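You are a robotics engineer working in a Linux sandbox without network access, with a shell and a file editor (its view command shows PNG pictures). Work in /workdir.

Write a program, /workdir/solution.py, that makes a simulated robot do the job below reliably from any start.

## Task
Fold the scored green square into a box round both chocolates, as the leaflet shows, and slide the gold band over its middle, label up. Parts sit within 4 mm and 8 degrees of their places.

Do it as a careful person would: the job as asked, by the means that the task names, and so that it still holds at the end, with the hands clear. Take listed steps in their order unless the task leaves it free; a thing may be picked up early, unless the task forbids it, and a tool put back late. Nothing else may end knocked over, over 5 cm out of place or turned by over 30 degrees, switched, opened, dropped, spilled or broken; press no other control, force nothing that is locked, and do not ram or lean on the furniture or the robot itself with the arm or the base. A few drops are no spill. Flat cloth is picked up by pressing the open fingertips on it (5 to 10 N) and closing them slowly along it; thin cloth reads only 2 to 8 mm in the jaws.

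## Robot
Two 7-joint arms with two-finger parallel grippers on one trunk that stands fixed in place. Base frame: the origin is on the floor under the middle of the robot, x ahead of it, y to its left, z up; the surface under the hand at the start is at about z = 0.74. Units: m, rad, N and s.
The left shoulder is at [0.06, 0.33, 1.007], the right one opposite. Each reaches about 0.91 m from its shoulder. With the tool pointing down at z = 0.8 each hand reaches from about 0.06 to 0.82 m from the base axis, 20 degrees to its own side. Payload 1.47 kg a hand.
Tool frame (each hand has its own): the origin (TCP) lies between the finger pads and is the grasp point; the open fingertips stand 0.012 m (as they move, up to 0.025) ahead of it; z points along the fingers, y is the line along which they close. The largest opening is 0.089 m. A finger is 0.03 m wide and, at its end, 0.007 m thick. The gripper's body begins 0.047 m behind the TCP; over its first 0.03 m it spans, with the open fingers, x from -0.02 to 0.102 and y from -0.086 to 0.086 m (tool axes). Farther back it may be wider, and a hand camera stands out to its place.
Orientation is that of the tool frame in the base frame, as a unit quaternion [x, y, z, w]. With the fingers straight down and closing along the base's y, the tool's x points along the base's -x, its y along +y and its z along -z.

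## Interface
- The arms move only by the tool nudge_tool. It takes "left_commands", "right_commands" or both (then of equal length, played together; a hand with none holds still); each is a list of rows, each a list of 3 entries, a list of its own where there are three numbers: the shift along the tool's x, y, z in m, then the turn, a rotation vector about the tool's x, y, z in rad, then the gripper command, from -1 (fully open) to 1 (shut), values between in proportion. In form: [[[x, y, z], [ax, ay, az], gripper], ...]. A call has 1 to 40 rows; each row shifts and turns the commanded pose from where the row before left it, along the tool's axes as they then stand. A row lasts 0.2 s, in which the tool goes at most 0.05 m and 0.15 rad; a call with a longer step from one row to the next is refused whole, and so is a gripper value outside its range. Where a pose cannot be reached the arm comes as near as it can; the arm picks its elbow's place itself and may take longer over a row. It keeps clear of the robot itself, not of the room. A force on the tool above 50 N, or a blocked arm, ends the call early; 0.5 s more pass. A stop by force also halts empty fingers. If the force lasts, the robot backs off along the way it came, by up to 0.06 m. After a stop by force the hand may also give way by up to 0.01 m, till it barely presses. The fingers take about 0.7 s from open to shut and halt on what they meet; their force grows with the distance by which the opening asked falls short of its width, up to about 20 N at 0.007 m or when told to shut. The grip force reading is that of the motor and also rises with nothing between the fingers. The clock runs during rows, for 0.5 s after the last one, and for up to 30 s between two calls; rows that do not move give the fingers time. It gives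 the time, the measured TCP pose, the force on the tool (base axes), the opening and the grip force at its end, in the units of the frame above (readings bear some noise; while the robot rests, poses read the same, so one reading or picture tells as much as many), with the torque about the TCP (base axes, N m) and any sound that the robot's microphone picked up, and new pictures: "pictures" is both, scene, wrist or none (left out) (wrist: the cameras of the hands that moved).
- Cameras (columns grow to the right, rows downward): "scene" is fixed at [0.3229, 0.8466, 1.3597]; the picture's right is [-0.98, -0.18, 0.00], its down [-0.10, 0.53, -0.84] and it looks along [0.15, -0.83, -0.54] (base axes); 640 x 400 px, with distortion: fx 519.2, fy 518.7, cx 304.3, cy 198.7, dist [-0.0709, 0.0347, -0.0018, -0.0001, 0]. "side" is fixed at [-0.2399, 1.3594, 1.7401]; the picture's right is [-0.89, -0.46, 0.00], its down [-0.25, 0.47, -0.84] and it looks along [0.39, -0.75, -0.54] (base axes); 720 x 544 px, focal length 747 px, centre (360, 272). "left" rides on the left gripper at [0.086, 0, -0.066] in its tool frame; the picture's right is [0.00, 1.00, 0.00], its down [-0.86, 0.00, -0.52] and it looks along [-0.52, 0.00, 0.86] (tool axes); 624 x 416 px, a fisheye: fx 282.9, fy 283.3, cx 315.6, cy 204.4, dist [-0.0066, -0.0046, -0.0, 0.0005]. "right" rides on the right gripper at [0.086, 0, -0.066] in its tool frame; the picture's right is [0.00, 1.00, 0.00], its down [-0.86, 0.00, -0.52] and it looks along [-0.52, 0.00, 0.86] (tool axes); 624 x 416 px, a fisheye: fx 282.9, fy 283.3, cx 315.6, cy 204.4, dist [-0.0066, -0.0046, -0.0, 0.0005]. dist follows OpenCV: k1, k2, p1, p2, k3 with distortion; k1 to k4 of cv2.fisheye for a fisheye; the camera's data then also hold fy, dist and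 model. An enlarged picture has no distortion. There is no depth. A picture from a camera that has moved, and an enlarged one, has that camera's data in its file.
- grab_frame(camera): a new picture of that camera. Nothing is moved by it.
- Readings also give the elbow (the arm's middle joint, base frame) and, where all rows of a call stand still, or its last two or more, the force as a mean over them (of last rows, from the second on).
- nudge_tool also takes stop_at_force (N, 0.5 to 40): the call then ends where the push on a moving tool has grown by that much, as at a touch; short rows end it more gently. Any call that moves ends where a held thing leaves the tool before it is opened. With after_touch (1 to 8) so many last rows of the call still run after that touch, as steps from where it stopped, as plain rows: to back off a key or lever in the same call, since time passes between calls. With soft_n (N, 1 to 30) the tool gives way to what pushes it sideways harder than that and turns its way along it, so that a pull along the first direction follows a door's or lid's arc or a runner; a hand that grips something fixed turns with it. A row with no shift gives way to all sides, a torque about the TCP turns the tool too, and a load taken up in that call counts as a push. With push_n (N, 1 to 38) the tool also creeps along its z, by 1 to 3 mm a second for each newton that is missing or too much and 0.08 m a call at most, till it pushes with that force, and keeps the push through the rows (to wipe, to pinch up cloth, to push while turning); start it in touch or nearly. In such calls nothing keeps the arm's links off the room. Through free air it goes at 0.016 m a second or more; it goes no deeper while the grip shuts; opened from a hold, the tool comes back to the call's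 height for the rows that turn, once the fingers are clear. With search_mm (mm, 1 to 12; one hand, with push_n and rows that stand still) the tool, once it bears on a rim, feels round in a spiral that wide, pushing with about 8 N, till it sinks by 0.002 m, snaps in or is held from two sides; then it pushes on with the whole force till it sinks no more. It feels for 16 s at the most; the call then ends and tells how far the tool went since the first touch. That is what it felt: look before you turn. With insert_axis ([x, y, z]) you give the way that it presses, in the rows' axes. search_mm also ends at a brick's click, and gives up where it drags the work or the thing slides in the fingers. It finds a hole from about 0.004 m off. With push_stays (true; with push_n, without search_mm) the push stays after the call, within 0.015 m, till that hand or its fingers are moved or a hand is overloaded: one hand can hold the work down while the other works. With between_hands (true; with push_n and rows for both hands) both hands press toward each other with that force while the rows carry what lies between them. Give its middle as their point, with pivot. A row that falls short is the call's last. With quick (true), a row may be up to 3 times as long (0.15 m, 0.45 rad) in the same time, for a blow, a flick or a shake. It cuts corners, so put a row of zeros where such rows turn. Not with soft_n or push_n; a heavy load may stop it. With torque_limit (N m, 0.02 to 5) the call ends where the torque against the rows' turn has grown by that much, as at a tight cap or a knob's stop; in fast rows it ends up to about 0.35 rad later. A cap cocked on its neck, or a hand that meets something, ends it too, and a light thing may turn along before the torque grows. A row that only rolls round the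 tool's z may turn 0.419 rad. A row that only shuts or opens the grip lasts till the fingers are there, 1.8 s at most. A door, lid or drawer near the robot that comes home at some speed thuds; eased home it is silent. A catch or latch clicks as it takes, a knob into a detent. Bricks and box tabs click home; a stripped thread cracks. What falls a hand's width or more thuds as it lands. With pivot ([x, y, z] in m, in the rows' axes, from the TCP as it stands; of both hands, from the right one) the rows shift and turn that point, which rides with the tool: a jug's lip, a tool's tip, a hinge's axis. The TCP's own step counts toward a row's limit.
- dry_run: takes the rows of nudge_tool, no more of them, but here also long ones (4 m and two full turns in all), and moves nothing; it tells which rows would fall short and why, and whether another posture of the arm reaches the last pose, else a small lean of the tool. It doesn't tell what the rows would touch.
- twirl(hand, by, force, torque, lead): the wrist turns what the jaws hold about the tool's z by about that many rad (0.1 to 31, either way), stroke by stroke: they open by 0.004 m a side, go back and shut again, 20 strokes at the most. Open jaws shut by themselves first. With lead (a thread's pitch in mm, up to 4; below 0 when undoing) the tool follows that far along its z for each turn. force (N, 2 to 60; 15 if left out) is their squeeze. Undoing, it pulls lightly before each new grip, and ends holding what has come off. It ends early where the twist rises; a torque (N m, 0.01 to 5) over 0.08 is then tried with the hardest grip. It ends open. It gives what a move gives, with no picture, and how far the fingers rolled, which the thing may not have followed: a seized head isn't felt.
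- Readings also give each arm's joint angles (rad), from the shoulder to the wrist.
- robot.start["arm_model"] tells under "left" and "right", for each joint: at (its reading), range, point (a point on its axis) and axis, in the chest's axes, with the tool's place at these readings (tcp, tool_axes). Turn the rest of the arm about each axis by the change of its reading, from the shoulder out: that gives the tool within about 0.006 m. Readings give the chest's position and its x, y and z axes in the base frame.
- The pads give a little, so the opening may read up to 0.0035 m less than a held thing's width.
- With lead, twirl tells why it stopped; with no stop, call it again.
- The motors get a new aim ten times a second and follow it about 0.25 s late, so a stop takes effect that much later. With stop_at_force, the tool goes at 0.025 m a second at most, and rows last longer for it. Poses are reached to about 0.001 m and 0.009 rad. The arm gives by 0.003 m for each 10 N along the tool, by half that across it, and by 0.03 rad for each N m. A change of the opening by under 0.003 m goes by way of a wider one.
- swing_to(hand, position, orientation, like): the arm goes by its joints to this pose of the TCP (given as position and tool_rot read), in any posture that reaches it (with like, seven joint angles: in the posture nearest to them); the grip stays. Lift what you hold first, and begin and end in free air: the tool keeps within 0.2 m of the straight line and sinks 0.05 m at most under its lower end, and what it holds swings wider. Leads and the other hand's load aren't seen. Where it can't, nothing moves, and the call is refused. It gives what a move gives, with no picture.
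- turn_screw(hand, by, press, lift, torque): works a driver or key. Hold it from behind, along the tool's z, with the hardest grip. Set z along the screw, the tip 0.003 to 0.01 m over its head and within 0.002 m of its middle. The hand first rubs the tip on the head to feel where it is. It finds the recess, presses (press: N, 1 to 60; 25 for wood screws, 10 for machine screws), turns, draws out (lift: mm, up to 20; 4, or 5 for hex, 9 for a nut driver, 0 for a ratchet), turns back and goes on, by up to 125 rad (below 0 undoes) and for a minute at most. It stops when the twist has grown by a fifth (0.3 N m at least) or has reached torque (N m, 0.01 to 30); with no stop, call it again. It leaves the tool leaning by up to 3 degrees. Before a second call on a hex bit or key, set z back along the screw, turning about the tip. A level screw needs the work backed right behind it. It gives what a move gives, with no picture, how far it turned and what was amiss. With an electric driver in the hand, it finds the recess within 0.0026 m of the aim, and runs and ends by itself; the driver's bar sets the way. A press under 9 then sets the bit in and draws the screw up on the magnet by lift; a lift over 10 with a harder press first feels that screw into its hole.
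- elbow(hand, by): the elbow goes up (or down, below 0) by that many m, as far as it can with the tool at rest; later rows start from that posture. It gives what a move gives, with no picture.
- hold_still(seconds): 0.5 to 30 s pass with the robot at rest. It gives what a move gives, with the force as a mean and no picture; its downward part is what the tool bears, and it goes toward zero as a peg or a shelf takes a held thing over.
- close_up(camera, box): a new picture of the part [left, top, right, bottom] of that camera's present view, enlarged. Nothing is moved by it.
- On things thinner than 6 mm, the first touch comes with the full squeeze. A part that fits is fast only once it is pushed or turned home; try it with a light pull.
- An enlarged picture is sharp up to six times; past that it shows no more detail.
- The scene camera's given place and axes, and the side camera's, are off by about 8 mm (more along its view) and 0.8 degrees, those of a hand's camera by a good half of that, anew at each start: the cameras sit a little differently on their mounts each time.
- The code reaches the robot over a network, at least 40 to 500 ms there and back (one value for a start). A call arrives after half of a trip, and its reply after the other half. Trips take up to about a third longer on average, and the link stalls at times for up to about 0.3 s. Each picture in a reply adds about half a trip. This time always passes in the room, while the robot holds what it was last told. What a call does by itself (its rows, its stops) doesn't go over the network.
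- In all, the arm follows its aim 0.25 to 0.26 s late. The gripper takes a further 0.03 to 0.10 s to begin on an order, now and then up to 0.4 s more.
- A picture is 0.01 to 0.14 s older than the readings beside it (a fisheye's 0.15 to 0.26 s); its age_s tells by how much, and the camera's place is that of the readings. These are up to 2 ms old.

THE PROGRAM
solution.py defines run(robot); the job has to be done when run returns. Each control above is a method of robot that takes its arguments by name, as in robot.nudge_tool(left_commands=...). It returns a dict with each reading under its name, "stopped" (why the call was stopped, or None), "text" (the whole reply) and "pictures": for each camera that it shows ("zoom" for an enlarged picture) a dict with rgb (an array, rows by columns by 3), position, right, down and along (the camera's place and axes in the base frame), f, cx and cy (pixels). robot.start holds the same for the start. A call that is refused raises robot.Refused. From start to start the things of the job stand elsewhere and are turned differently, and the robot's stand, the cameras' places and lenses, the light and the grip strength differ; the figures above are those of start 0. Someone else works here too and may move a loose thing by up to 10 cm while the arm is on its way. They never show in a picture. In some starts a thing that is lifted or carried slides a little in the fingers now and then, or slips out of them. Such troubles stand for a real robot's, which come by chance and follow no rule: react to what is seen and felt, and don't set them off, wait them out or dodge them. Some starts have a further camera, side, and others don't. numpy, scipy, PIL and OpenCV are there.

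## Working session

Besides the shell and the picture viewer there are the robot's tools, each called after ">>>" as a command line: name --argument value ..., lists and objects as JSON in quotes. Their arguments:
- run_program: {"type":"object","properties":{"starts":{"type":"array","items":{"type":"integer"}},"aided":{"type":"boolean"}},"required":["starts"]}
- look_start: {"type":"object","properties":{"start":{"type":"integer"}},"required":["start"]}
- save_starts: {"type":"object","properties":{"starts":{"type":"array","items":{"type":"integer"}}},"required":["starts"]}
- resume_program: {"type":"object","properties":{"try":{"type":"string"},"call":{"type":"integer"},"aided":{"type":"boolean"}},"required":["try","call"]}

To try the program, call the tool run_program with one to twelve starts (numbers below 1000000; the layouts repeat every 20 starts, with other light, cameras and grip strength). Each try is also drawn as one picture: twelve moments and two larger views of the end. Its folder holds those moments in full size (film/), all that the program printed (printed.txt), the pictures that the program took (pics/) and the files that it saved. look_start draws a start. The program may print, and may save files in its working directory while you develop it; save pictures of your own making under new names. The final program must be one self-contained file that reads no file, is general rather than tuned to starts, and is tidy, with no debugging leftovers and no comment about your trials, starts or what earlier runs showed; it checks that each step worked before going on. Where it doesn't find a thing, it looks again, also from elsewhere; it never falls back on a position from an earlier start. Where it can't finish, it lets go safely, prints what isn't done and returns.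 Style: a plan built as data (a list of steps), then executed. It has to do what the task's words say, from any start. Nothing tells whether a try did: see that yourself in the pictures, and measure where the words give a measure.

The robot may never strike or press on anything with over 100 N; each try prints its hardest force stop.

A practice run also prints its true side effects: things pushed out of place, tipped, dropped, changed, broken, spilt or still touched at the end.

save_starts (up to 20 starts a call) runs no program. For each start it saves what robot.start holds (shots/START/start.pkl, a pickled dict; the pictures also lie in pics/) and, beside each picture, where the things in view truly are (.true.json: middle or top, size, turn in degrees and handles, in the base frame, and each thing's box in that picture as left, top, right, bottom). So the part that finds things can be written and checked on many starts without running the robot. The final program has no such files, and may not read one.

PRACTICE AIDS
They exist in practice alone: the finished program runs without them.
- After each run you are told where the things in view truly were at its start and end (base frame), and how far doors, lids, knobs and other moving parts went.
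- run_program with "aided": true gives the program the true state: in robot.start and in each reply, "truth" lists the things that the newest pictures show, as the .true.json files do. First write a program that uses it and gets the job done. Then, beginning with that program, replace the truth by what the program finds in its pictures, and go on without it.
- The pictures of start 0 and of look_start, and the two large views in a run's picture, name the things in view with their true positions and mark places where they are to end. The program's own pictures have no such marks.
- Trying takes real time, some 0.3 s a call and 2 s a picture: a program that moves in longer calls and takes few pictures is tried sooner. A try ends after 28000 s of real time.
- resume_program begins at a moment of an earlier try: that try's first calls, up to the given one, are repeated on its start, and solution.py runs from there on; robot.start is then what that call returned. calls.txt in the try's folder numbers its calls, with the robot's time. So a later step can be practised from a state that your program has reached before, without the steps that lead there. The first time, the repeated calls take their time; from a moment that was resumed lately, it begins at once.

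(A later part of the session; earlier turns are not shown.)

View /workdir/all_scene.png

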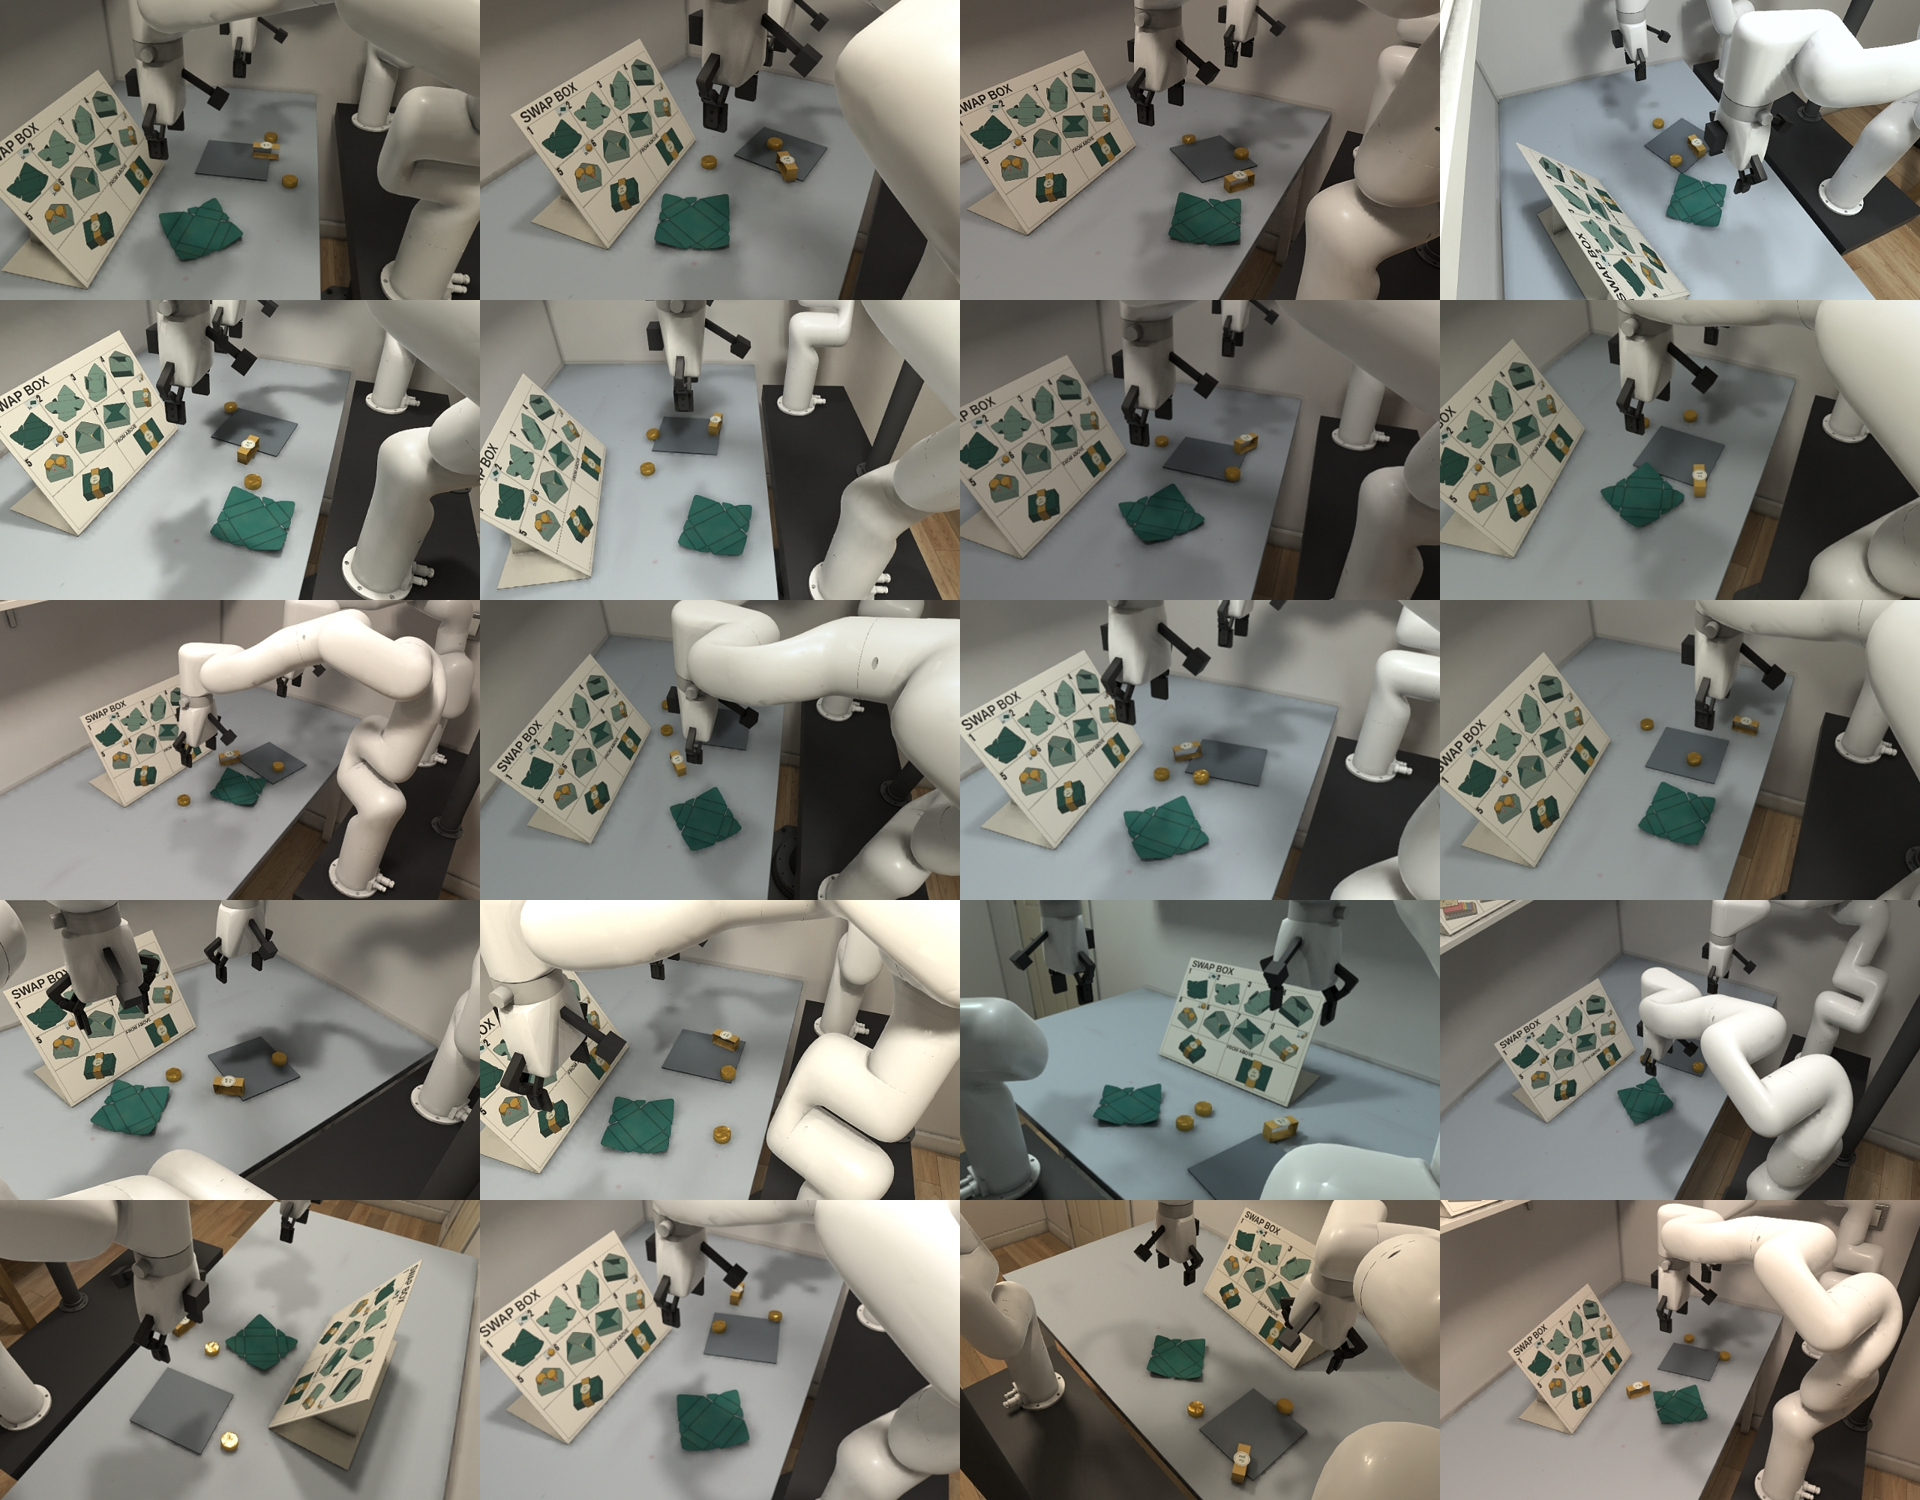

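```bash
cd /workdir; rm -f tools_dev.py; mkdir -p dev; cat > dev/base.py <<'E'
import numpy as np, cv2
from scipy.spatial.transform import Rotation as Rot
from PIL import Image
E
cat > solution.py <<'E'
import numpy as np
from scipy.spatial.transform import Rotation as Rot
from PIL import Image

def run(robot):
    s = robot.start
    r = robot.close_up(camera='scene', box=[290, 70, 520, 260])
    print(r['text'])
    print({k: v for k, v in r['pictures']['zoom'].items() if k != 'rgb'}, r['pictures']['zoom']['rgb'].shape)
    # tilt the left hand so that its camera faces the leaflet
    p = np.array(s['left_position']); R = Rot.from_quat(s['left_tool_rot'])
    def go(pt, Rt, n=20):
        nonlocal p, R
        rows = []
        p0, R0 = p, R
        rv = (R0.inv() * Rt).as_rotvec()
        for i in range(1, n + 1):
            pi = p0 + (pt - p0) * i / n
            Ri = R0 * Rot.from_rotvec(rv * i / n)
            rows.append([list(R.inv().apply(pi - p)), list((R.inv() * Ri).as_rotvec()), -1])
            p, R = pi, Ri
        r = robot.nudge_tool(left_commands=rows, pictures='wrist')
        print(r['text'])
        return r
    down = Rot.from_quat([0, 1, 0, 0])
    go(np.array([0.43, 0.345, 0.86]), down)
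    robot.close_up(camera='left', box=[150, 0, 480, 220])
    go(np.array([0.56, 0.25, 1.0]), Rot.from_euler('y', -0.5) * down)
    robot.close_up(camera='left', box=[100, 50, 540, 400])
E
```

```text
(no output)
```

>>> run_program --starts '[14]' --aided true

```text
start 14: the program ran to its end; ended at 10 s after 5 calls; force stops 0; side effects: none; picture: runs/002_start14/film.png
truly, at the start (base frame, m): scored green square middle [0.368, 0.345, 0.741], turned 88.0 degrees; gold paper band middle [0.52, 0.029, 0.761], turned -110.0 degrees; round chocolate middle [0.407, 0.2, 0.749], turned -81.0 degrees; round chocolate middle [0.475, 0.206, 0.749], turned -50.0 degrees; scored green square back point middle [0.295, 0.347, 0.751], turned to 16.0 degrees (shut 90.0, open 0.0); scored green square right back tab middle [0.331, 0.401, 0.746], turned to 22.0 degrees (shut 90.0, open 0.0); scored green square right point middle [0.371, 0.426, 0.749], turned to 16.0 degrees (shut 90.0, open 0.0); scored green square back wall middle [0.322, 0.346, 0.743], turned to 9.0 degrees (shut 90.0, open 0.0); scored green square right wall middle [0.37, 0.402, 0.743], turned to 8.9 degrees (shut 90.0, open 0.0); scored green square right front tab middle [0.408, 0.399, 0.746], turned to 22.0 degrees (shut 90.0, open 0.0); scored green square left back tab middle [0.328, 0.291, 0.746], turned to 22.0 degrees (shut 90.0, open 0.0); scored green square front wall middle [0.414, 0.343, 0.743], turned to 9.0 degrees (shut 90.0, open 0.0); swap trimmings board middle [0.387, -0.002, 0.743], turned -102.0 degrees; scored green square left wall middle [0.366, 0.287, 0.743], turned to 8.9 degrees (shut 90.0, open 0.0); scored green square front point middle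 [0.441, 0.342, 0.751], turned to 16.0 degrees (shut 86.0, open 0.0); scored green square left point middle [0.365, 0.264, 0.749], turned to 16.0 degrees (shut 90.0, open 0.0)
truly, at the end (base frame, m): scored green square middle [0.368, 0.345, 0.741], turned 88.0 degrees; gold paper band middle [0.52, 0.029, 0.761], turned -110.0 degrees; round chocolate middle [0.407, 0.2, 0.749], turned -81.0 degrees; round chocolate middle [0.475, 0.206, 0.749], turned -50.0 degrees; swap box leaflet middle [0.702, 0.285, 0.873], turned -86.0 degrees; scored green square front point middle [0.441, 0.342, 0.751], turned to 16.0 degrees (shut 86.0, open 0.0); scored green square left front tab middle [0.405, 0.288, 0.746], turned to 22.0 degrees (shut 90.0, open 0.0); scored green square front wall middle [0.414, 0.343, 0.743], turned to 9.0 degrees (shut 90.0, open 0.0); scored green square left point middle [0.365, 0.264, 0.749], turned to 16.0 degrees (shut 90.0, open 0.0); swap trimmings board middle [0.387, -0.002, 0.743], turned -102.0 degrees; scored green square left wall middle [0.366, 0.287, 0.743], turned to 8.9 degrees (shut 90.0, open 0.0); scored green square right front tab middle [0.408, 0.399, 0.746], turned to 22.0 degrees (shut 90.0, open 0.0); scored green square left back tab middle [0.328, 0.291, 0.746], turned to 22.0 degrees (shut 90.0, open 0.0); scored green square right wall middle [0.37, 0.402, 0.743], turned to 8.9 degrees (shut 90.0, open 0.0); scored green square right point middle [0.371, 0.426, 0.749], turned to 16.0 degrees (shut 90.0, open 0.0); scored green square back wall middle [0.322, 0.346, 0.743], turned to 9.0 degrees (shut 90.0, open 0.0)
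truly, parts that move: scored green square back point turns from 90 (shut) to 0 (open) degrees: 16 at the start, 16 to 16 on the way, 16 at the end; scored green square right back tab turns from 90 (shut) to 0 (open) degrees: 22 at the start, 22 to 22 on the way, 22 at the end; scored green square right point turns from 90 (shut) to 0 (open) degrees: 16 at the start, 16 to 16 on the way, 16 at the end; scored green square back wall turns from 90 (shut) to 0 (open) degrees: 9 at the start, 9 to 9 on the way, 9 at the end; scored green square right wall turns from 90 (shut) to 0 (open) degrees: 8.9 at the start, 8.9 to 8.9 on the way, 8.9 at the end; scored green square right front tab turns from 90 (shut) to 0 (open) degrees: 22 at the start, 22 to 22 on the way, 22 at the end; scored green square left back tab turns from 90 (shut) to 0 (open) degrees: 22 at the start, 22 to 22 on the way, 22 at the end; scored green square front wall turns from 90 (shut) to 0 (open) degrees: 9 at the start, 9 to 9 on the way, 9 at the end
2.06 times; it has an f, cx and cy of its own
{'position': array([-0.0988, -0.2935,  1.2874]), 'right': array([ 0.6908, -0.723 ,  0.    ]), 'down': array([-0.3268, -0.3123, -0.892 ]), 'along': array([ 0.645 ,  0.6162, -0.452 ]), 'f': 1068.6, 'cx': 109.5, 'cy': 268.5, 'age_s': 0.108} (397, 640, 3)
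t: 5.0
left_position: [0.4277, 0.3453, 0.8599]
left_tool_rot: [0.0, 1.0, 0.0, 0.0]
left_contact_force: [-0.2, 0.1, -0.2]
left_moment: [-0.01, 0.02, 0.05]
left_width: 0.0885
left_finger_force: 0.1
left_joint angles: [-0.984, -0.286, 0.948, 2.552, 0.328, 0.789, 2.848]
left_elbow: [0.0655, 0.2629, 1.2946]
right_position: [0.4973, 0.0096, 1.0412]
right_tool_rot: [0.001, 1.0, 0.0, 0.0]
right_contact_force: [1.2, -0.7, 0.9]
right_moment: [0.01, 0.0, 0.02]
right_width: 0.089
right_finger_force: 0.0
right_joint angles: [0.431, 0.271, 0.274, 1.497, -0.073, 1.382, -2.431]
right_elbow: [0.1674, -0.2636, 1.2773]
left joints allow a turn about the tool's z of: [6.109, -0.698]
chest position: [0.0001, 0.0002, 1.0069]
chest axes: [[1.0, 0.0, 0.0], [0.0, 1.0, 0.0], [0.0, 0.0, 1.0]]
t: 10.0
left_position: [0.5595, 0.2501, 1.0005]
left_tool_rot: [0.001, 0.969, 0.002, 0.245]
left_contact_force: [-1.1, -0.4, -0.2]
left_moment: [0.01, -0.01, 0.02]
left_width: 0.0885
left_finger_force: 0.1
left_joint angles: [-1.002, -0.464, 1.117, 2.316, 0.6, 0.604, 2.89]
left_elbow: [0.0415, 0.2115, 1.2797]
right_position: [0.4973, 0.0096, 1.0413]
right_tool_rot: [0.001, 1.0, 0.0, 0.0]
right_contact_force: [0.4, 0.0, -1.2]
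right_moment: [0.02, -0.01, -0.01]
right_width: 0.089
right_finger_force: 0.1
right_joint angles: [0.431, 0.271, 0.274, 1.497, -0.073, 1.382, -2.431]
right_elbow: [0.1693, -0.2633, 1.2775]
left joints allow a turn about the tool's z of: [6.283, -0.524]
chest position: [0.0001, 0.0002, 1.0069]
chest axes: [[1.0, 0.0, 0.0], [0.0, 1.0, 0.0], [0.0, 0.0, 1.0]]
```

```bash
cd /workdir; ls -R runs/002_start14; cat runs/002_start14/calls.txt
```

```text
runs/002_start14:
calls.txt
film
film.png
pics
printed.txt
solution.py

runs/002_start14/film:
00_0s.png
01_0s.png
02_5s.png
03_5s.png
04_5s.png
05_5s.png
06_10s.png
07_10s.png
08_10s.png
09_10s.png
10_10s.png
11_10s.png

runs/002_start14/pics:
000_left.json
000_left.png
000_right.json
000_right.png
000_scene.json
000_scene.png
000_side.json
000_side.png
001_zoom.json
001_zoom.png
002_left.json
002_left.png
004_zoom.json
004_zoom.png
005_left.json
005_left.png
006_zoom.json
006_zoom.png
1 0.3 s close_up
2 5.0 s nudge_tool
3 5.2 s close_up
4 10.0 s nudge_tool
5 10.2 s close_up
```

View /workdir/runs/002_start14/film.png

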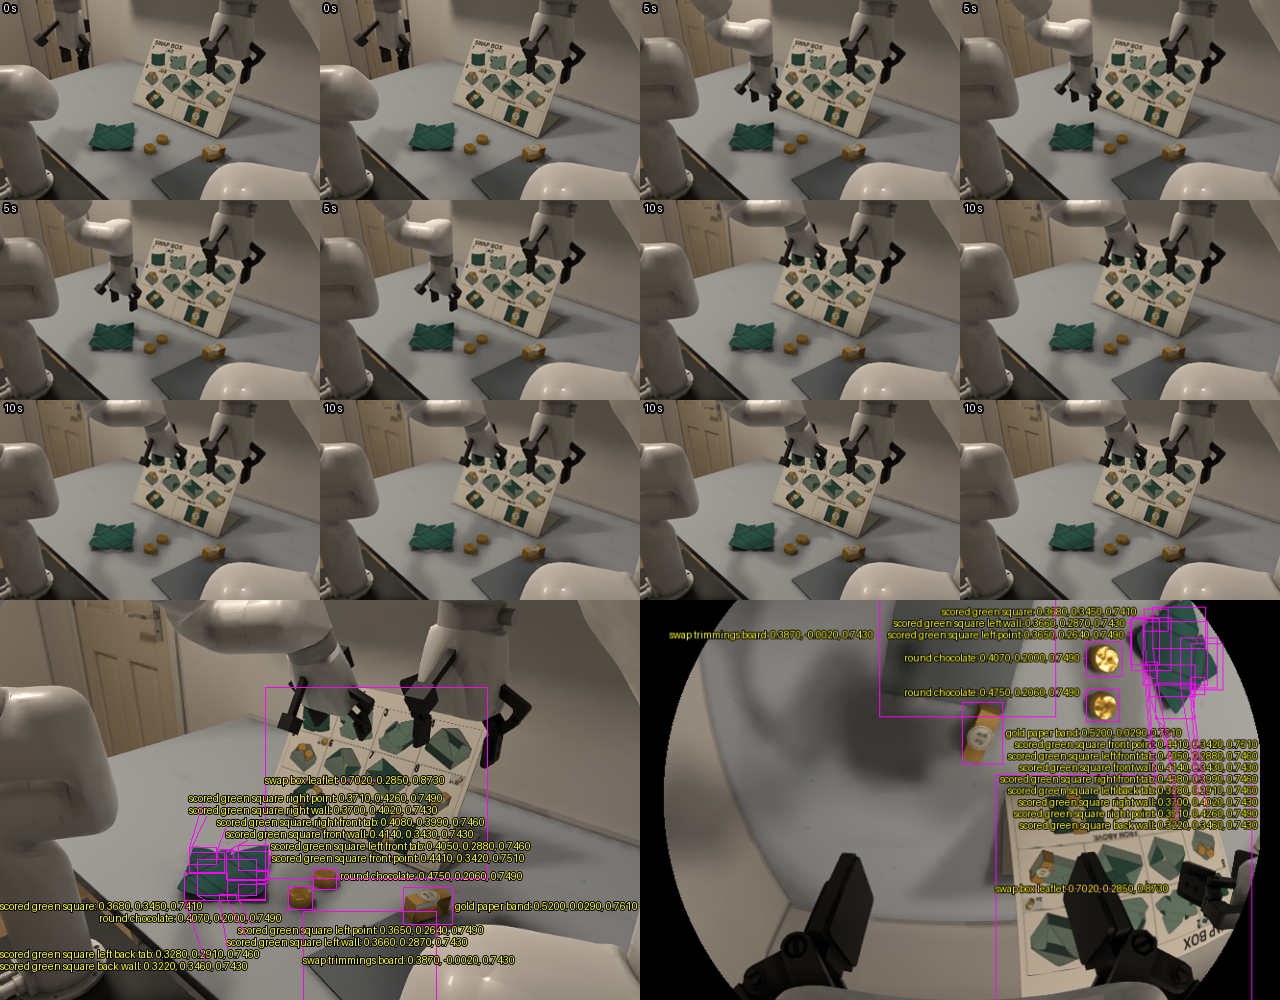

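View /workdir/runs/002_start14/pics/006_zoom.png

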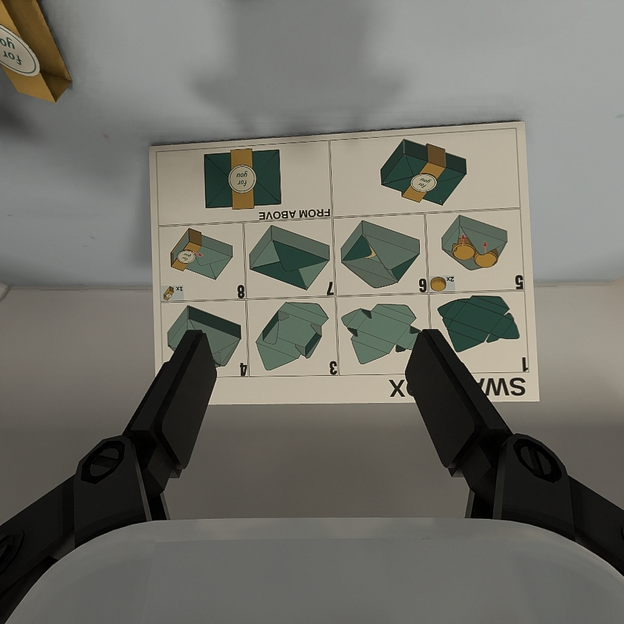

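View /workdir/runs/002_start14/pics/004_zoom.png

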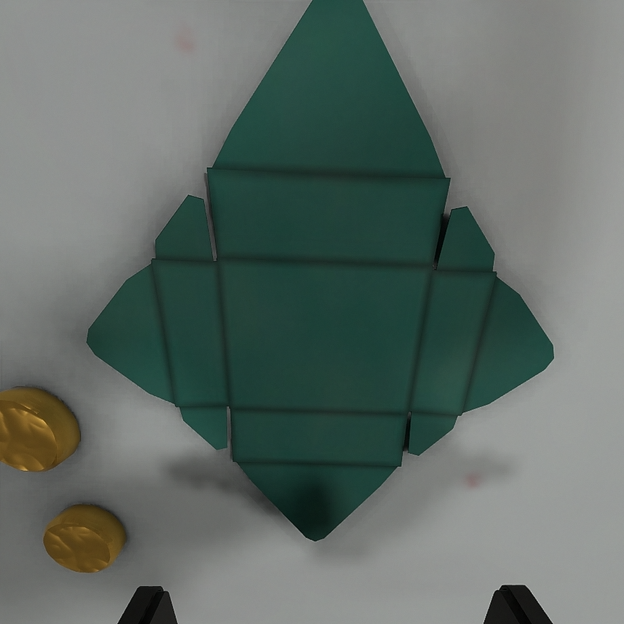

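View /workdir/runs/002_start14/pics/001_zoom.png

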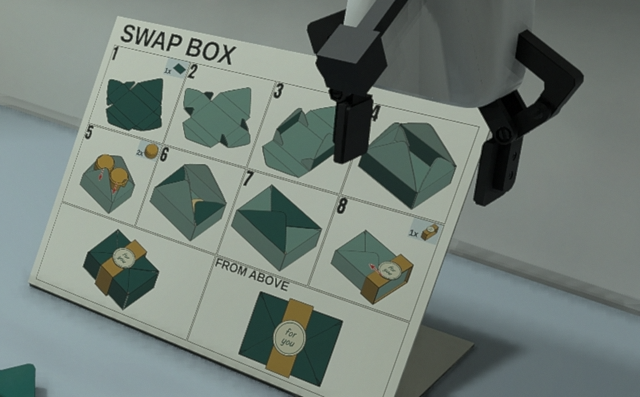

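```bash
cd /workdir; cat > solution.py <<'E'
import numpy as np
from scipy.spatial.transform import Rotation as Rot
from PIL import Image

def run(robot):
    s = robot.start
    p = np.array(s['left_position']); R = Rot.from_quat(s['left_tool_rot'])
    def go(pt, Rt, n=20):
        nonlocal p, R
        rows = []
        p0, R0 = p, R
        rv = (R0.inv() * Rt).as_rotvec()
        for i in range(1, n + 1):
            pi = p0 + (pt - p0) * i / n
            Ri = R0 * Rot.from_rotvec(rv * i / n)
            rows.append([list(R.inv().apply(pi - p)), list((R.inv() * Ri).as_rotvec()), -1])
            p, R = pi, Ri
        r = robot.nudge_tool(left_commands=rows, pictures='wrist')
        return r
    down = Rot.from_quat([0, 1, 0, 0])
    r = go(np.array([0.60, 0.275, 1.04]), Rot.from_euler('y', -0.6) * down)
    import cv2
    cam = r['pictures']['left']
    def proj(P):
        d = P - cam['position']
        x = np.array([d @ cam['right'], d @ cam['down'], d @ cam['along']])
        rr = np.hypot(x[0], x[1]); th = np.arctan2(rr, x[2])
        return np.array([cam['cx'], cam['cy']]) + cam['f'] * th * x[:2] / rr
    for j in range(3):
        for i in range(4):
            v = [0.72, 0.45, 0.17][j]
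            P = np.array([0.605 + 0.193 * v, 0.285 + (0.15 - 0.1 * i), 0.74 + 0.265 * v])
            P[0] -= (P[1] - 0.285) * 0.07
            u = proj(P)
            if j == 2 and i in (1, 3): continue
            if j == 2: u = proj(P - [0, 0.05, 0])
            robot.close_up(camera='left', box=[int(u[0] - 55), int(u[1] - 55), int(u[0] + 55), int(u[1] + 55)])
E
```

```text
(no output)
```

>>> run_program --starts '[14]'

```text
start 14: the program crashed; ended at 7 s after 10 calls; force stops 0; side effects: none; picture: runs/003_start14/film.png
truly, at the start (base frame, m): scored green square middle [0.368, 0.345, 0.741], turned 88.0 degrees; gold paper band middle [0.52, 0.029, 0.761], turned -110.0 degrees; round chocolate middle [0.407, 0.2, 0.749], turned -81.0 degrees; round chocolate middle [0.475, 0.206, 0.749], turned -50.0 degrees; scored green square back point middle [0.295, 0.347, 0.751], turned to 16.0 degrees (shut 90.0, open 0.0); scored green square right back tab middle [0.331, 0.401, 0.746], turned to 22.0 degrees (shut 90.0, open 0.0); scored green square right point middle [0.371, 0.426, 0.749], turned to 16.0 degrees (shut 90.0, open 0.0); scored green square back wall middle [0.322, 0.346, 0.743], turned to 9.0 degrees (shut 90.0, open 0.0); scored green square right wall middle [0.37, 0.402, 0.743], turned to 8.9 degrees (shut 90.0, open 0.0); scored green square right front tab middle [0.408, 0.399, 0.746], turned to 22.0 degrees (shut 90.0, open 0.0); scored green square left back tab middle [0.328, 0.291, 0.746], turned to 22.0 degrees (shut 90.0, open 0.0); scored green square front wall middle [0.414, 0.343, 0.743], turned to 9.0 degrees (shut 90.0, open 0.0); swap trimmings board middle [0.387, -0.002, 0.743], turned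 -102.0 degrees; scored green square left wall middle [0.366, 0.287, 0.743], turned to 8.9 degrees (shut 90.0, open 0.0); scored green square front point middle [0.441, 0.342, 0.751], turned to 16.0 degrees (shut 86.0, open 0.0); scored green square left point middle [0.365, 0.264, 0.749], turned to 16.0 degrees (shut 90.0, open 0.0)
truly, at the end (base frame, m): scored green square middle [0.368, 0.345, 0.741], turned 88.0 degrees; gold paper band middle [0.52, 0.029, 0.761], turned -110.0 degrees; round chocolate middle [0.407, 0.2, 0.749], turned -81.0 degrees; round chocolate middle [0.475, 0.206, 0.749], turned -50.0 degrees; swap box leaflet middle [0.702, 0.285, 0.873], turned -86.0 degrees; swap trimmings board middle [0.387, -0.002, 0.743], turned -102.0 degrees; scored green square front point middle [0.441, 0.342, 0.751], turned to 16.0 degrees (shut 86.0, open 0.0); scored green square left front tab middle [0.405, 0.288, 0.746], turned to 22.0 degrees (shut 90.0, open 0.0); scored green square front wall middle [0.414, 0.343, 0.743], turned to 9.0 degrees (shut 90.0, open 0.0); scored green square right front tab middle [0.408, 0.399, 0.746], turned to 22.0 degrees (shut 90.0, open 0.0); scored green square left point middle [0.365, 0.264, 0.749], turned to 16.0 degrees (shut 90.0, open 0.0); scored green square left wall middle [0.366, 0.287, 0.743], turned to 8.9 degrees (shut 90.0, open 0.0); scored green square right wall middle [0.37, 0.402, 0.743], turned to 8.9 degrees (shut 90.0, open 0.0); scored green square right point middle [0.371, 0.426, 0.749], turned to 16.0 degrees (shut 90.0, open 0.0); scored green square left back tab middle [0.328, 0.291, 0.746], turned to 22.0 degrees (shut 90.0, open 0.0); scored green square back wall middle [0.322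, 0.346, 0.743], turned to 9.0 degrees (shut 90.0, open 0.0)
truly, parts that move: scored green square back point turns from 90 (shut) to 0 (open) degrees: 16 at the start, 16 to 16 on the way, 16 at the end; scored green square right back tab turns from 90 (shut) to 0 (open) degrees: 22 at the start, 22 to 22 on the way, 22 at the end; scored green square right point turns from 90 (shut) to 0 (open) degrees: 16 at the start, 16 to 16 on the way, 16 at the end; scored green square back wall turns from 90 (shut) to 0 (open) degrees: 9 at the start, 9 to 9 on the way, 9 at the end; scored green square right wall turns from 90 (shut) to 0 (open) degrees: 8.9 at the start, 8.9 to 8.9 on the way, 8.9 at the end; scored green square right front tab turns from 90 (shut) to 0 (open) degrees: 22 at the start, 22 to 22 on the way, 22 at the end; scored green square left back tab turns from 90 (shut) to 0 (open) degrees: 22 at the start, 22 to 22 on the way, 22 at the end; scored green square front wall turns from 90 (shut) to 0 (open) degrees: 9 at the start, 9 to 9 on the way, 9 at the end
Traceback (most recent call last):
  File "solution.py", line 37, in run
    robot.close_up(camera='left', box=[int(u[0] - 55), int(u[1] - 55), int(u[0] + 55), int(u[1] + 55)])
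    ~~~~~~~~~~~~~~^^^^^^^^^^^^^^^^^^^^^^^^^^^^^^^^^^^^^^^^^^^^^^^^^^^^^^^^^^^^^^^^^^^^^^^^^^^^^^^^^^^^^
Refused: -26 is not a number from 0 to 416
```

```bash
cd /workdir; ls runs/003_start14/pics; python3 - <<'E'
from PIL import Image
import glob
fs=sorted(glob.glob('/workdir/runs/003_start14/pics/*zoom.png'))
ims=[Image.open(f).rotate(180) for f in fs]
print([i.size for i in ims])
W=Image.new('RGB',(500*4,500*2))
for k,i in enumerate(ims[:8]): W.paste(i.resize((500,500)),((k%4)*500,(k//4)*500))
W.save('/workdir/dev/leaf.png')
E
```

```text
000_left.json
000_left.png
000_right.json
000_right.png
000_scene.json
000_scene.png
000_side.json
000_side.png
001_left.json
001_left.png
002_zoom.json
002_zoom.png
003_zoom.json
003_zoom.png
005_zoom.json
005_zoom.png
006_zoom.json
006_zoom.png
007_zoom.json
007_zoom.png
008_zoom.json
008_zoom.png
009_zoom.json
009_zoom.png
010_zoom.json
010_zoom.png
[(624, 624), (624, 624), (624, 624), (624, 624), (624, 624), (624, 624), (624, 624), (624, 624)]
```

View /workdir/dev/leaf.png

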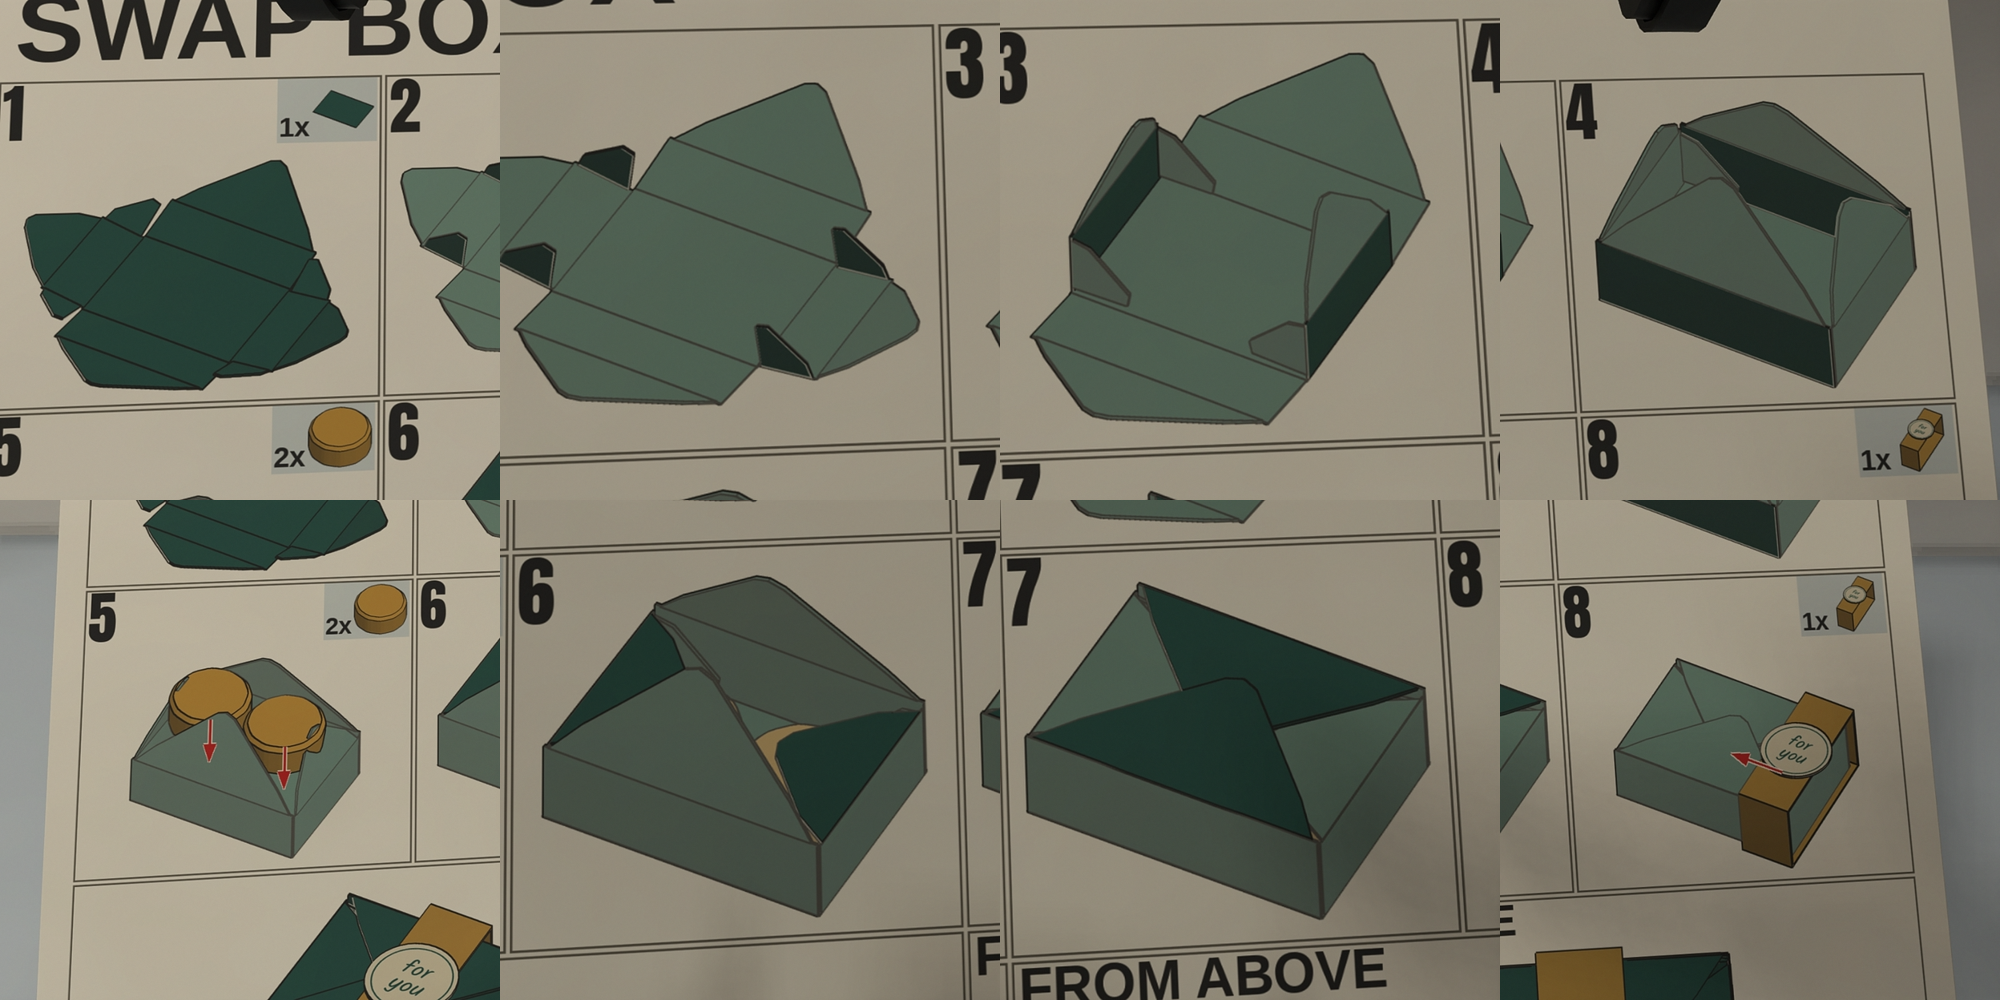

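```bash
cd /workdir; python3 - <<'E'
import json,glob,numpy as np,collections
acc=collections.defaultdict(list)
for s in range(20):
    th={}
    for f in glob.glob(f'/workdir/shots/{s}/pics/*.true.json'):
        for t in json.load(open(f))['things']:
            th[t['name']]=t
    c=th['scored green square']
    # refine yaw & centre from pivots
    P={k[20:]:np.array(t['pivot']) for k,t in th.items() if 'pivot' in t}
    y=np.radians(c['yaw']); R=np.array([[np.cos(y),-np.sin(y),0],[np.sin(y),np.cos(y),0],[0,0,1]])
    o=np.array(c['centre']); o[2]=0.74
    for k,t in th.items():
        if 'pivot' in t:
            for key in ('pivot','centre'):
                acc[k[20:],key].append(R.T@(np.array(t[key])-o))
            if 'handles' in t: acc[k[20:],'handle'].append(R.T@(np.array(t['handles'][0])-o))
            acc[k[20:],'axis'].append(R.T@np.array(t['axis'])/1000)
for k in sorted(acc): print(k,np.round(np.mean(acc[k],0)*1000,2),len(acc[k]))
names=set()
for f in glob.glob('/workdir/shots/*/pics/*.true.json'):
    for t in json.load(open(f))['things']: names.add(t['name'])
print(names)
import pickle
for s in range(20):
    st=pickle.load(open(f'/workdir/shots/{s}/start.pkl','rb'))
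    p=st['pictures']
    print(s,[ (p[c]['rgb'].shape[:2],p[c]['f'],p[c]['cx'],p[c]['cy'],p[c].get('model')) for c in ('left','right')], np.round(p['scene']['position'],2), st['left_tool_rot'], st['left_joint angles'], st['right_joint angles'])
E
python3 -c "import mujoco" ; which gcc g++ cc
```

```text
('back point', 'axis') [ 1. -0.  0.] 19
('back point', 'centre') [7.000e-02 7.301e+01 1.100e+01] 19
('back point', 'handle') [ 0.09 89.35 19.  ] 19
('back point', 'pivot') [ 0.14 59.36  5.  ] 19
('back wall', 'axis') [ 1. -0.  0.] 20
('back wall', 'centre') [-1.000e-02  4.574e+01  3.000e+00] 20
('back wall', 'pivot') [ 0.15 32.11  1.  ] 20
('front point', 'axis') [-1.  0.  0.] 19
('front point', 'centre') [ 6.00e-02 -7.29e+01  1.10e+01] 19
('front point', 'handle') [ 5.000e-02 -8.918e+01  1.900e+01] 19
('front point', 'pivot') [  0.07 -59.08   5.  ] 19
('front wall', 'axis') [-1.  0.  0.] 20
('front wall', 'centre') [-3.000e-02 -4.564e+01  3.000e+00] 20
('front wall', 'pivot') [ -0.09 -31.88   1.  ] 20
('left back tab', 'axis') [ 0.99 -0.   -0.16] 17
('left back tab', 'centre') [-55.42  38.7    6.  ] 17
('left back tab', 'handle') [-48.57  42.7    6.  ] 17
('left back tab', 'pivot') [-57.84  30.41   3.  ] 17
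('left front tab', 'axis') [-0.99  0.    0.16] 18
('left front tab', 'centre') [-55.24 -38.53   6.  ] 18
('left front tab', 'handle') [-49.53 -42.85   6.  ] 18
('left front tab', 'pivot') [-57.87 -30.24   3.  ] 18
('left point', 'axis') [0. 1. 0.] 17
('left point', 'centre') [-81.15   0.1    9.  ] 17
('left point', 'handle') [-90.33   0.15  14.  ] 17
('left point', 'pivot') [-7.075e+01  7.000e-02  5.000e+00] 17
('left wall', 'axis') [0. 1. 0.] 20
('left wall', 'centre') [-5.794e+01  2.000e-02  3.000e+00] 20
('left wall', 'pivot') [-44.95   0.16   1.  ] 20
('right back tab', 'axis') [ 0.99 -0.    0.16] 17
('right back tab', 'centre') [55.36 38.6   6.  ] 17
('right back tab', 'handle') [49.41 42.93  6.  ] 17
('right back tab', 'pivot') [57.94 30.46  3.  ] 17
('right front tab', 'axis') [-0.99  0.   -0.16] 18
('right front tab', 'centre') [ 55.33 -38.58   6.  ] 18
('right front tab', 'handle') [ 48.63 -42.79   6.  ] 18
('right front tab', 'pivot') [ 57.85 -30.41   3.  ] 18
('right point', 'axis') [-0. -1.  0.] 19
('right point', 'centre') [81.13  0.1   9.  ] 19
('right point', 'handle') [90.23  0.   14.  ] 19
('right point', 'pivot') [70.66  0.12  5.  ] 19
('right wall', 'axis') [-0. -1.  0.] 19
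('right wall', 'centre') [ 5.785e+01 -3.000e-02  3.000e+00] 19
('right wall', 'pivot') [45.    0.19  1.  ] 19
{'round chocolate', 'scored green square left point', 'swap box leaflet', 'gold paper band', 'scored green square right wall', 'scored green square front wall', 'scored green square left wall', 'scored green square', 'swap trimmings board', 'scored green square right front tab', 'scored green square right point', 'scored green square front point', 'scored green square left front tab', 'scored green square left back tab', 'scored green square back point', 'scored green square right back tab', 'scored green square back wall'}
0 [((416, 624), 282.9, 315.6, 204.4, 'fisheye'), ((416, 624), 282.9, 315.6, 204.4, 'fisheye')] [0.32 0.85 1.36] [-0.001, 1.0, 0.0, 0.0] [-1.428, 0.428, 1.702, 1.936, -0.442, 1.293, -2.726] [0.478, -0.04, 0.072, 1.997, 0.003, 1.185, -2.594]
1 [((416, 624), 282.9, 315.6, 204.4, 'fisheye'), ((416, 624), 282.9, 315.6, 204.4, 'fisheye')] [0.2  0.74 1.33] [-0.001, 1.0, 0.0, 0.0] [1.368, -0.918, -0.803, 2.164, -0.614, 1.689, -2.419] [0.501, 0.01, 0.093, 1.894, -0.002, 1.237, -2.55]
2 [((416, 624), 282.9, 315.6, 204.4, 'fisheye'), ((416, 624), 282.9, 315.6, 204.4, 'fisheye')] [0.05 0.72 1.3 ] [0.0, 1.0, 0.0, 0.0] [0.672, -0.307, -0.265, 2.211, -0.084, 1.229, -2.695] [1.435, -0.443, -0.885, 2.169, -0.353, 1.281, -2.436]
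3 [((416, 624), 282.9, 315.6, 204.4, 'fisheye'), ((416, 624), 282.9, 315.6, 204.4, 'fisheye')] [0.72 0.57 1.46] [-0.001, 1.0, 0.0, 0.0] [1.288, -0.478, -0.991, 2.087, -0.407, 1.351, -2.695] [-1.103, 0.489, 1.642, 1.972, -0.517, 1.251, -2.416]
4 [((416, 624), 282.9, 315.6, 204.4, 'fisheye'), ((416, 624), 282.9, 315.6, 204.4, 'fisheye')] [0.17 0.83 1.34] [-0.001, 1.0, 0.0, 0.0] [1.037, -0.63, -0.791, 2.224, -0.44, 1.41, -2.712] [0.511, 0.175, 0.211, 1.688, -0.038, 1.283, -2.41]
5 [((416, 624), 282.9, 315.6, 204.4, 'fisheye'), ((416, 624), 282.9, 315.6, 204.4, 'fisheye')] [0.29 0.69 1.41] [0.0, 1.0, 0.0, 0.0] [1.07, -0.447, -0.403, 2.107, -0.171, 1.452, -2.417] [1.484, -0.414, -0.873, 2.002, -0.318, 1.422, -2.438]
6 [((416, 624), 282.9, 315.6, 204.4, 'fisheye'), ((416, 624), 282.9, 315.6, 204.4, 'fisheye')] [0.19 0.78 1.32] [0.0, 1.0, 0.0, 0.0] [1.321, -0.532, -0.92, 2.19, -0.429, 1.318, -2.552] [1.391, -0.562, -0.848, 2.21, -0.422, 1.347, -2.417]
7 [((416, 624), 282.9, 315.6, 204.4, 'fisheye'), ((416, 624), 282.9, 315.6, 204.4, 'fisheye')] [0.18 0.64 1.45] [0.0, 1.0, 0.0, 0.0] [0.67, -0.335, -0.26, 2.091, -0.086, 1.375, -2.702] [1.049, -0.354, -0.576, 2.154, -0.197, 1.295, -2.585]
8 [((416, 624), 282.9, 315.6, 204.4, 'fisheye'), ((416, 624), 282.9, 315.6, 204.4, 'fisheye')] [-0.05  1.03  1.57] [0.0, 1.0, 0.0, 0.0] [-0.904, -0.141, 0.693, 2.091, 0.098, 1.161, 2.887] [0.511, 0.133, 0.178, 1.71, -0.024, 1.3, -2.447]
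9 [((416, 624), 282.9, 315.6, 204.4, 'fisheye'), ((416, 624), 282.9, 315.6, 204.4, 'fisheye')] [0.34 0.59 1.53] [0.0, 1.0, 0.0, 0.0] [0.691, -0.241, -0.243, 2.107, -0.061, 1.271, -2.667] [1.232, -0.22, -0.714, 2.138, -0.155, 1.175, -2.552]
10 [((416, 624), 282.9, 315.6, 204.4, 'fisheye'), ((416, 624), 282.9, 315.6, 204.4, 'fisheye')] [0.14 0.57 1.3 ] [-0.001, 1.0, 0.0, 0.0] [0.775, -0.19, -0.284, 2.0, -0.054, 1.323, -2.632] [1.417, -0.524, -0.812, 2.04, -0.374, 1.485, -2.431]
11 [((416, 624), 282.9, 315.6, 204.4, 'fisheye'), ((416, 624), 282.9, 315.6, 204.4, 'fisheye')] [0.25 0.58 1.5 ] [0.0, 1.0, -0.001, 0.001] [0.649, -0.195, 0.031, 1.937, 0.007, 1.398, -2.463] [1.274, -0.559, -0.997, 2.218, -0.483, 1.285, -2.641]
12 [((416, 624), 282.9, 315.6, 204.4, 'fisheye'), ((416, 624), 282.9, 315.6, 204.4, 'fisheye')] [-0.14  0.42  1.43] [0.0, 1.0, 0.0, 0.0] [1.211, -0.86, -0.661, 2.208, -0.487, 1.663, -2.449] [0.487, 0.077, 0.159, 1.812, -0.012, 1.253, -2.494]
13 [((416, 624), 282.9, 315.6, 204.4, 'fisheye'), ((416, 624), 282.9, 315.6, 204.4, 'fisheye')] [0.16 0.67 1.47] [0.0, 1.0, -0.001, 0.001] [-1.073, -0.401, 0.826, 1.988, 0.297, 1.438, 2.812] [0.101, 0.065, 0.38, 1.878, -0.026, 1.204, -2.653]
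14 [((416, 624), 282.9, 315.6, 204.4, 'fisheye'), ((416, 624), 282.9, 315.6, 204.4, 'fisheye')] [-0.1  -0.29  1.29] [0.0, 1.0, 0.0, 0.0] [-0.857, -0.904, 0.361, 2.513, 0.283, 1.501, 2.494] [0.431, 0.271, 0.274, 1.497, -0.073, 1.382, -2.431]
15 [((416, 624), 282.9, 315.6, 204.4, 'fisheye'), ((416, 624), 282.9, 315.6, 204.4, 'fisheye')] [0.09 0.76 1.78] [-0.001, 1.0, 0.0, 0.0] [0.457, -0.099, 0.051, 2.059, 0.005, 1.182, -2.635] [1.377, -0.593, -0.791, 2.108, -0.412, 1.484, -2.424]
16 [((416, 624), 282.9, 315.6, 204.4, 'fisheye'), ((416, 624), 282.9, 315.6, 204.4, 'fisheye')] [ 0.69 -0.43  1.47] [-0.001, 1.0, 0.0, 0.0] [1.306, -0.56, -1.025, 2.173, -0.489, 1.316, -2.651] [1.503, -0.394, -0.901, 2.033, -0.312, 1.37, -2.435]
17 [((416, 624), 282.9, 315.6, 204.4, 'fisheye'), ((416, 624), 282.9, 315.6, 204.4, 'fisheye')] [0.17 0.66 1.47] [0.0, 1.0, 0.0, 0.0] [0.684, -0.298, -0.26, 2.119, -0.079, 1.312, -2.686] [1.044, -0.576, -0.578, 2.133, -0.302, 1.508, -2.58]
18 [((416, 624), 282.9, 315.6, 204.4, 'fisheye'), ((416, 624), 282.9, 315.6, 204.4, 'fisheye')] [-0.06 -0.39  1.51] [0.0, 1.0, 0.0, 0.0] [0.576, -0.311, -0.295, 2.274, -0.098, 1.168, -2.81] [1.454, -0.335, -0.895, 2.121, -0.274, 1.248, -2.466]
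19 [((416, 624), 282.9, 315.6, 204.4, 'fisheye'), ((416, 624), 282.9, 315.6, 204.4, 'fisheye')] [0.05 0.97 1.61] [-0.001, 1.0, 0.0, 0.0] [0.618, -0.34, -0.22, 2.049, -0.073, 1.426, -2.721] [1.456, -0.304, -0.862, 1.967, -0.234, 1.381, -2.48]which: no gcc in (/usr/local/sbin:/usr/local/bin:/usr/sbin:/usr/bin:/sbin:/bin)
which: no g++ in (/usr/local/sbin:/usr/local/bin:/usr/sbin:/usr/bin:/sbin:/bin)
which: no cc in (/usr/local/sbin:/usr/local/bin:/usr/sbin:/usr/bin:/sbin:/bin)
```

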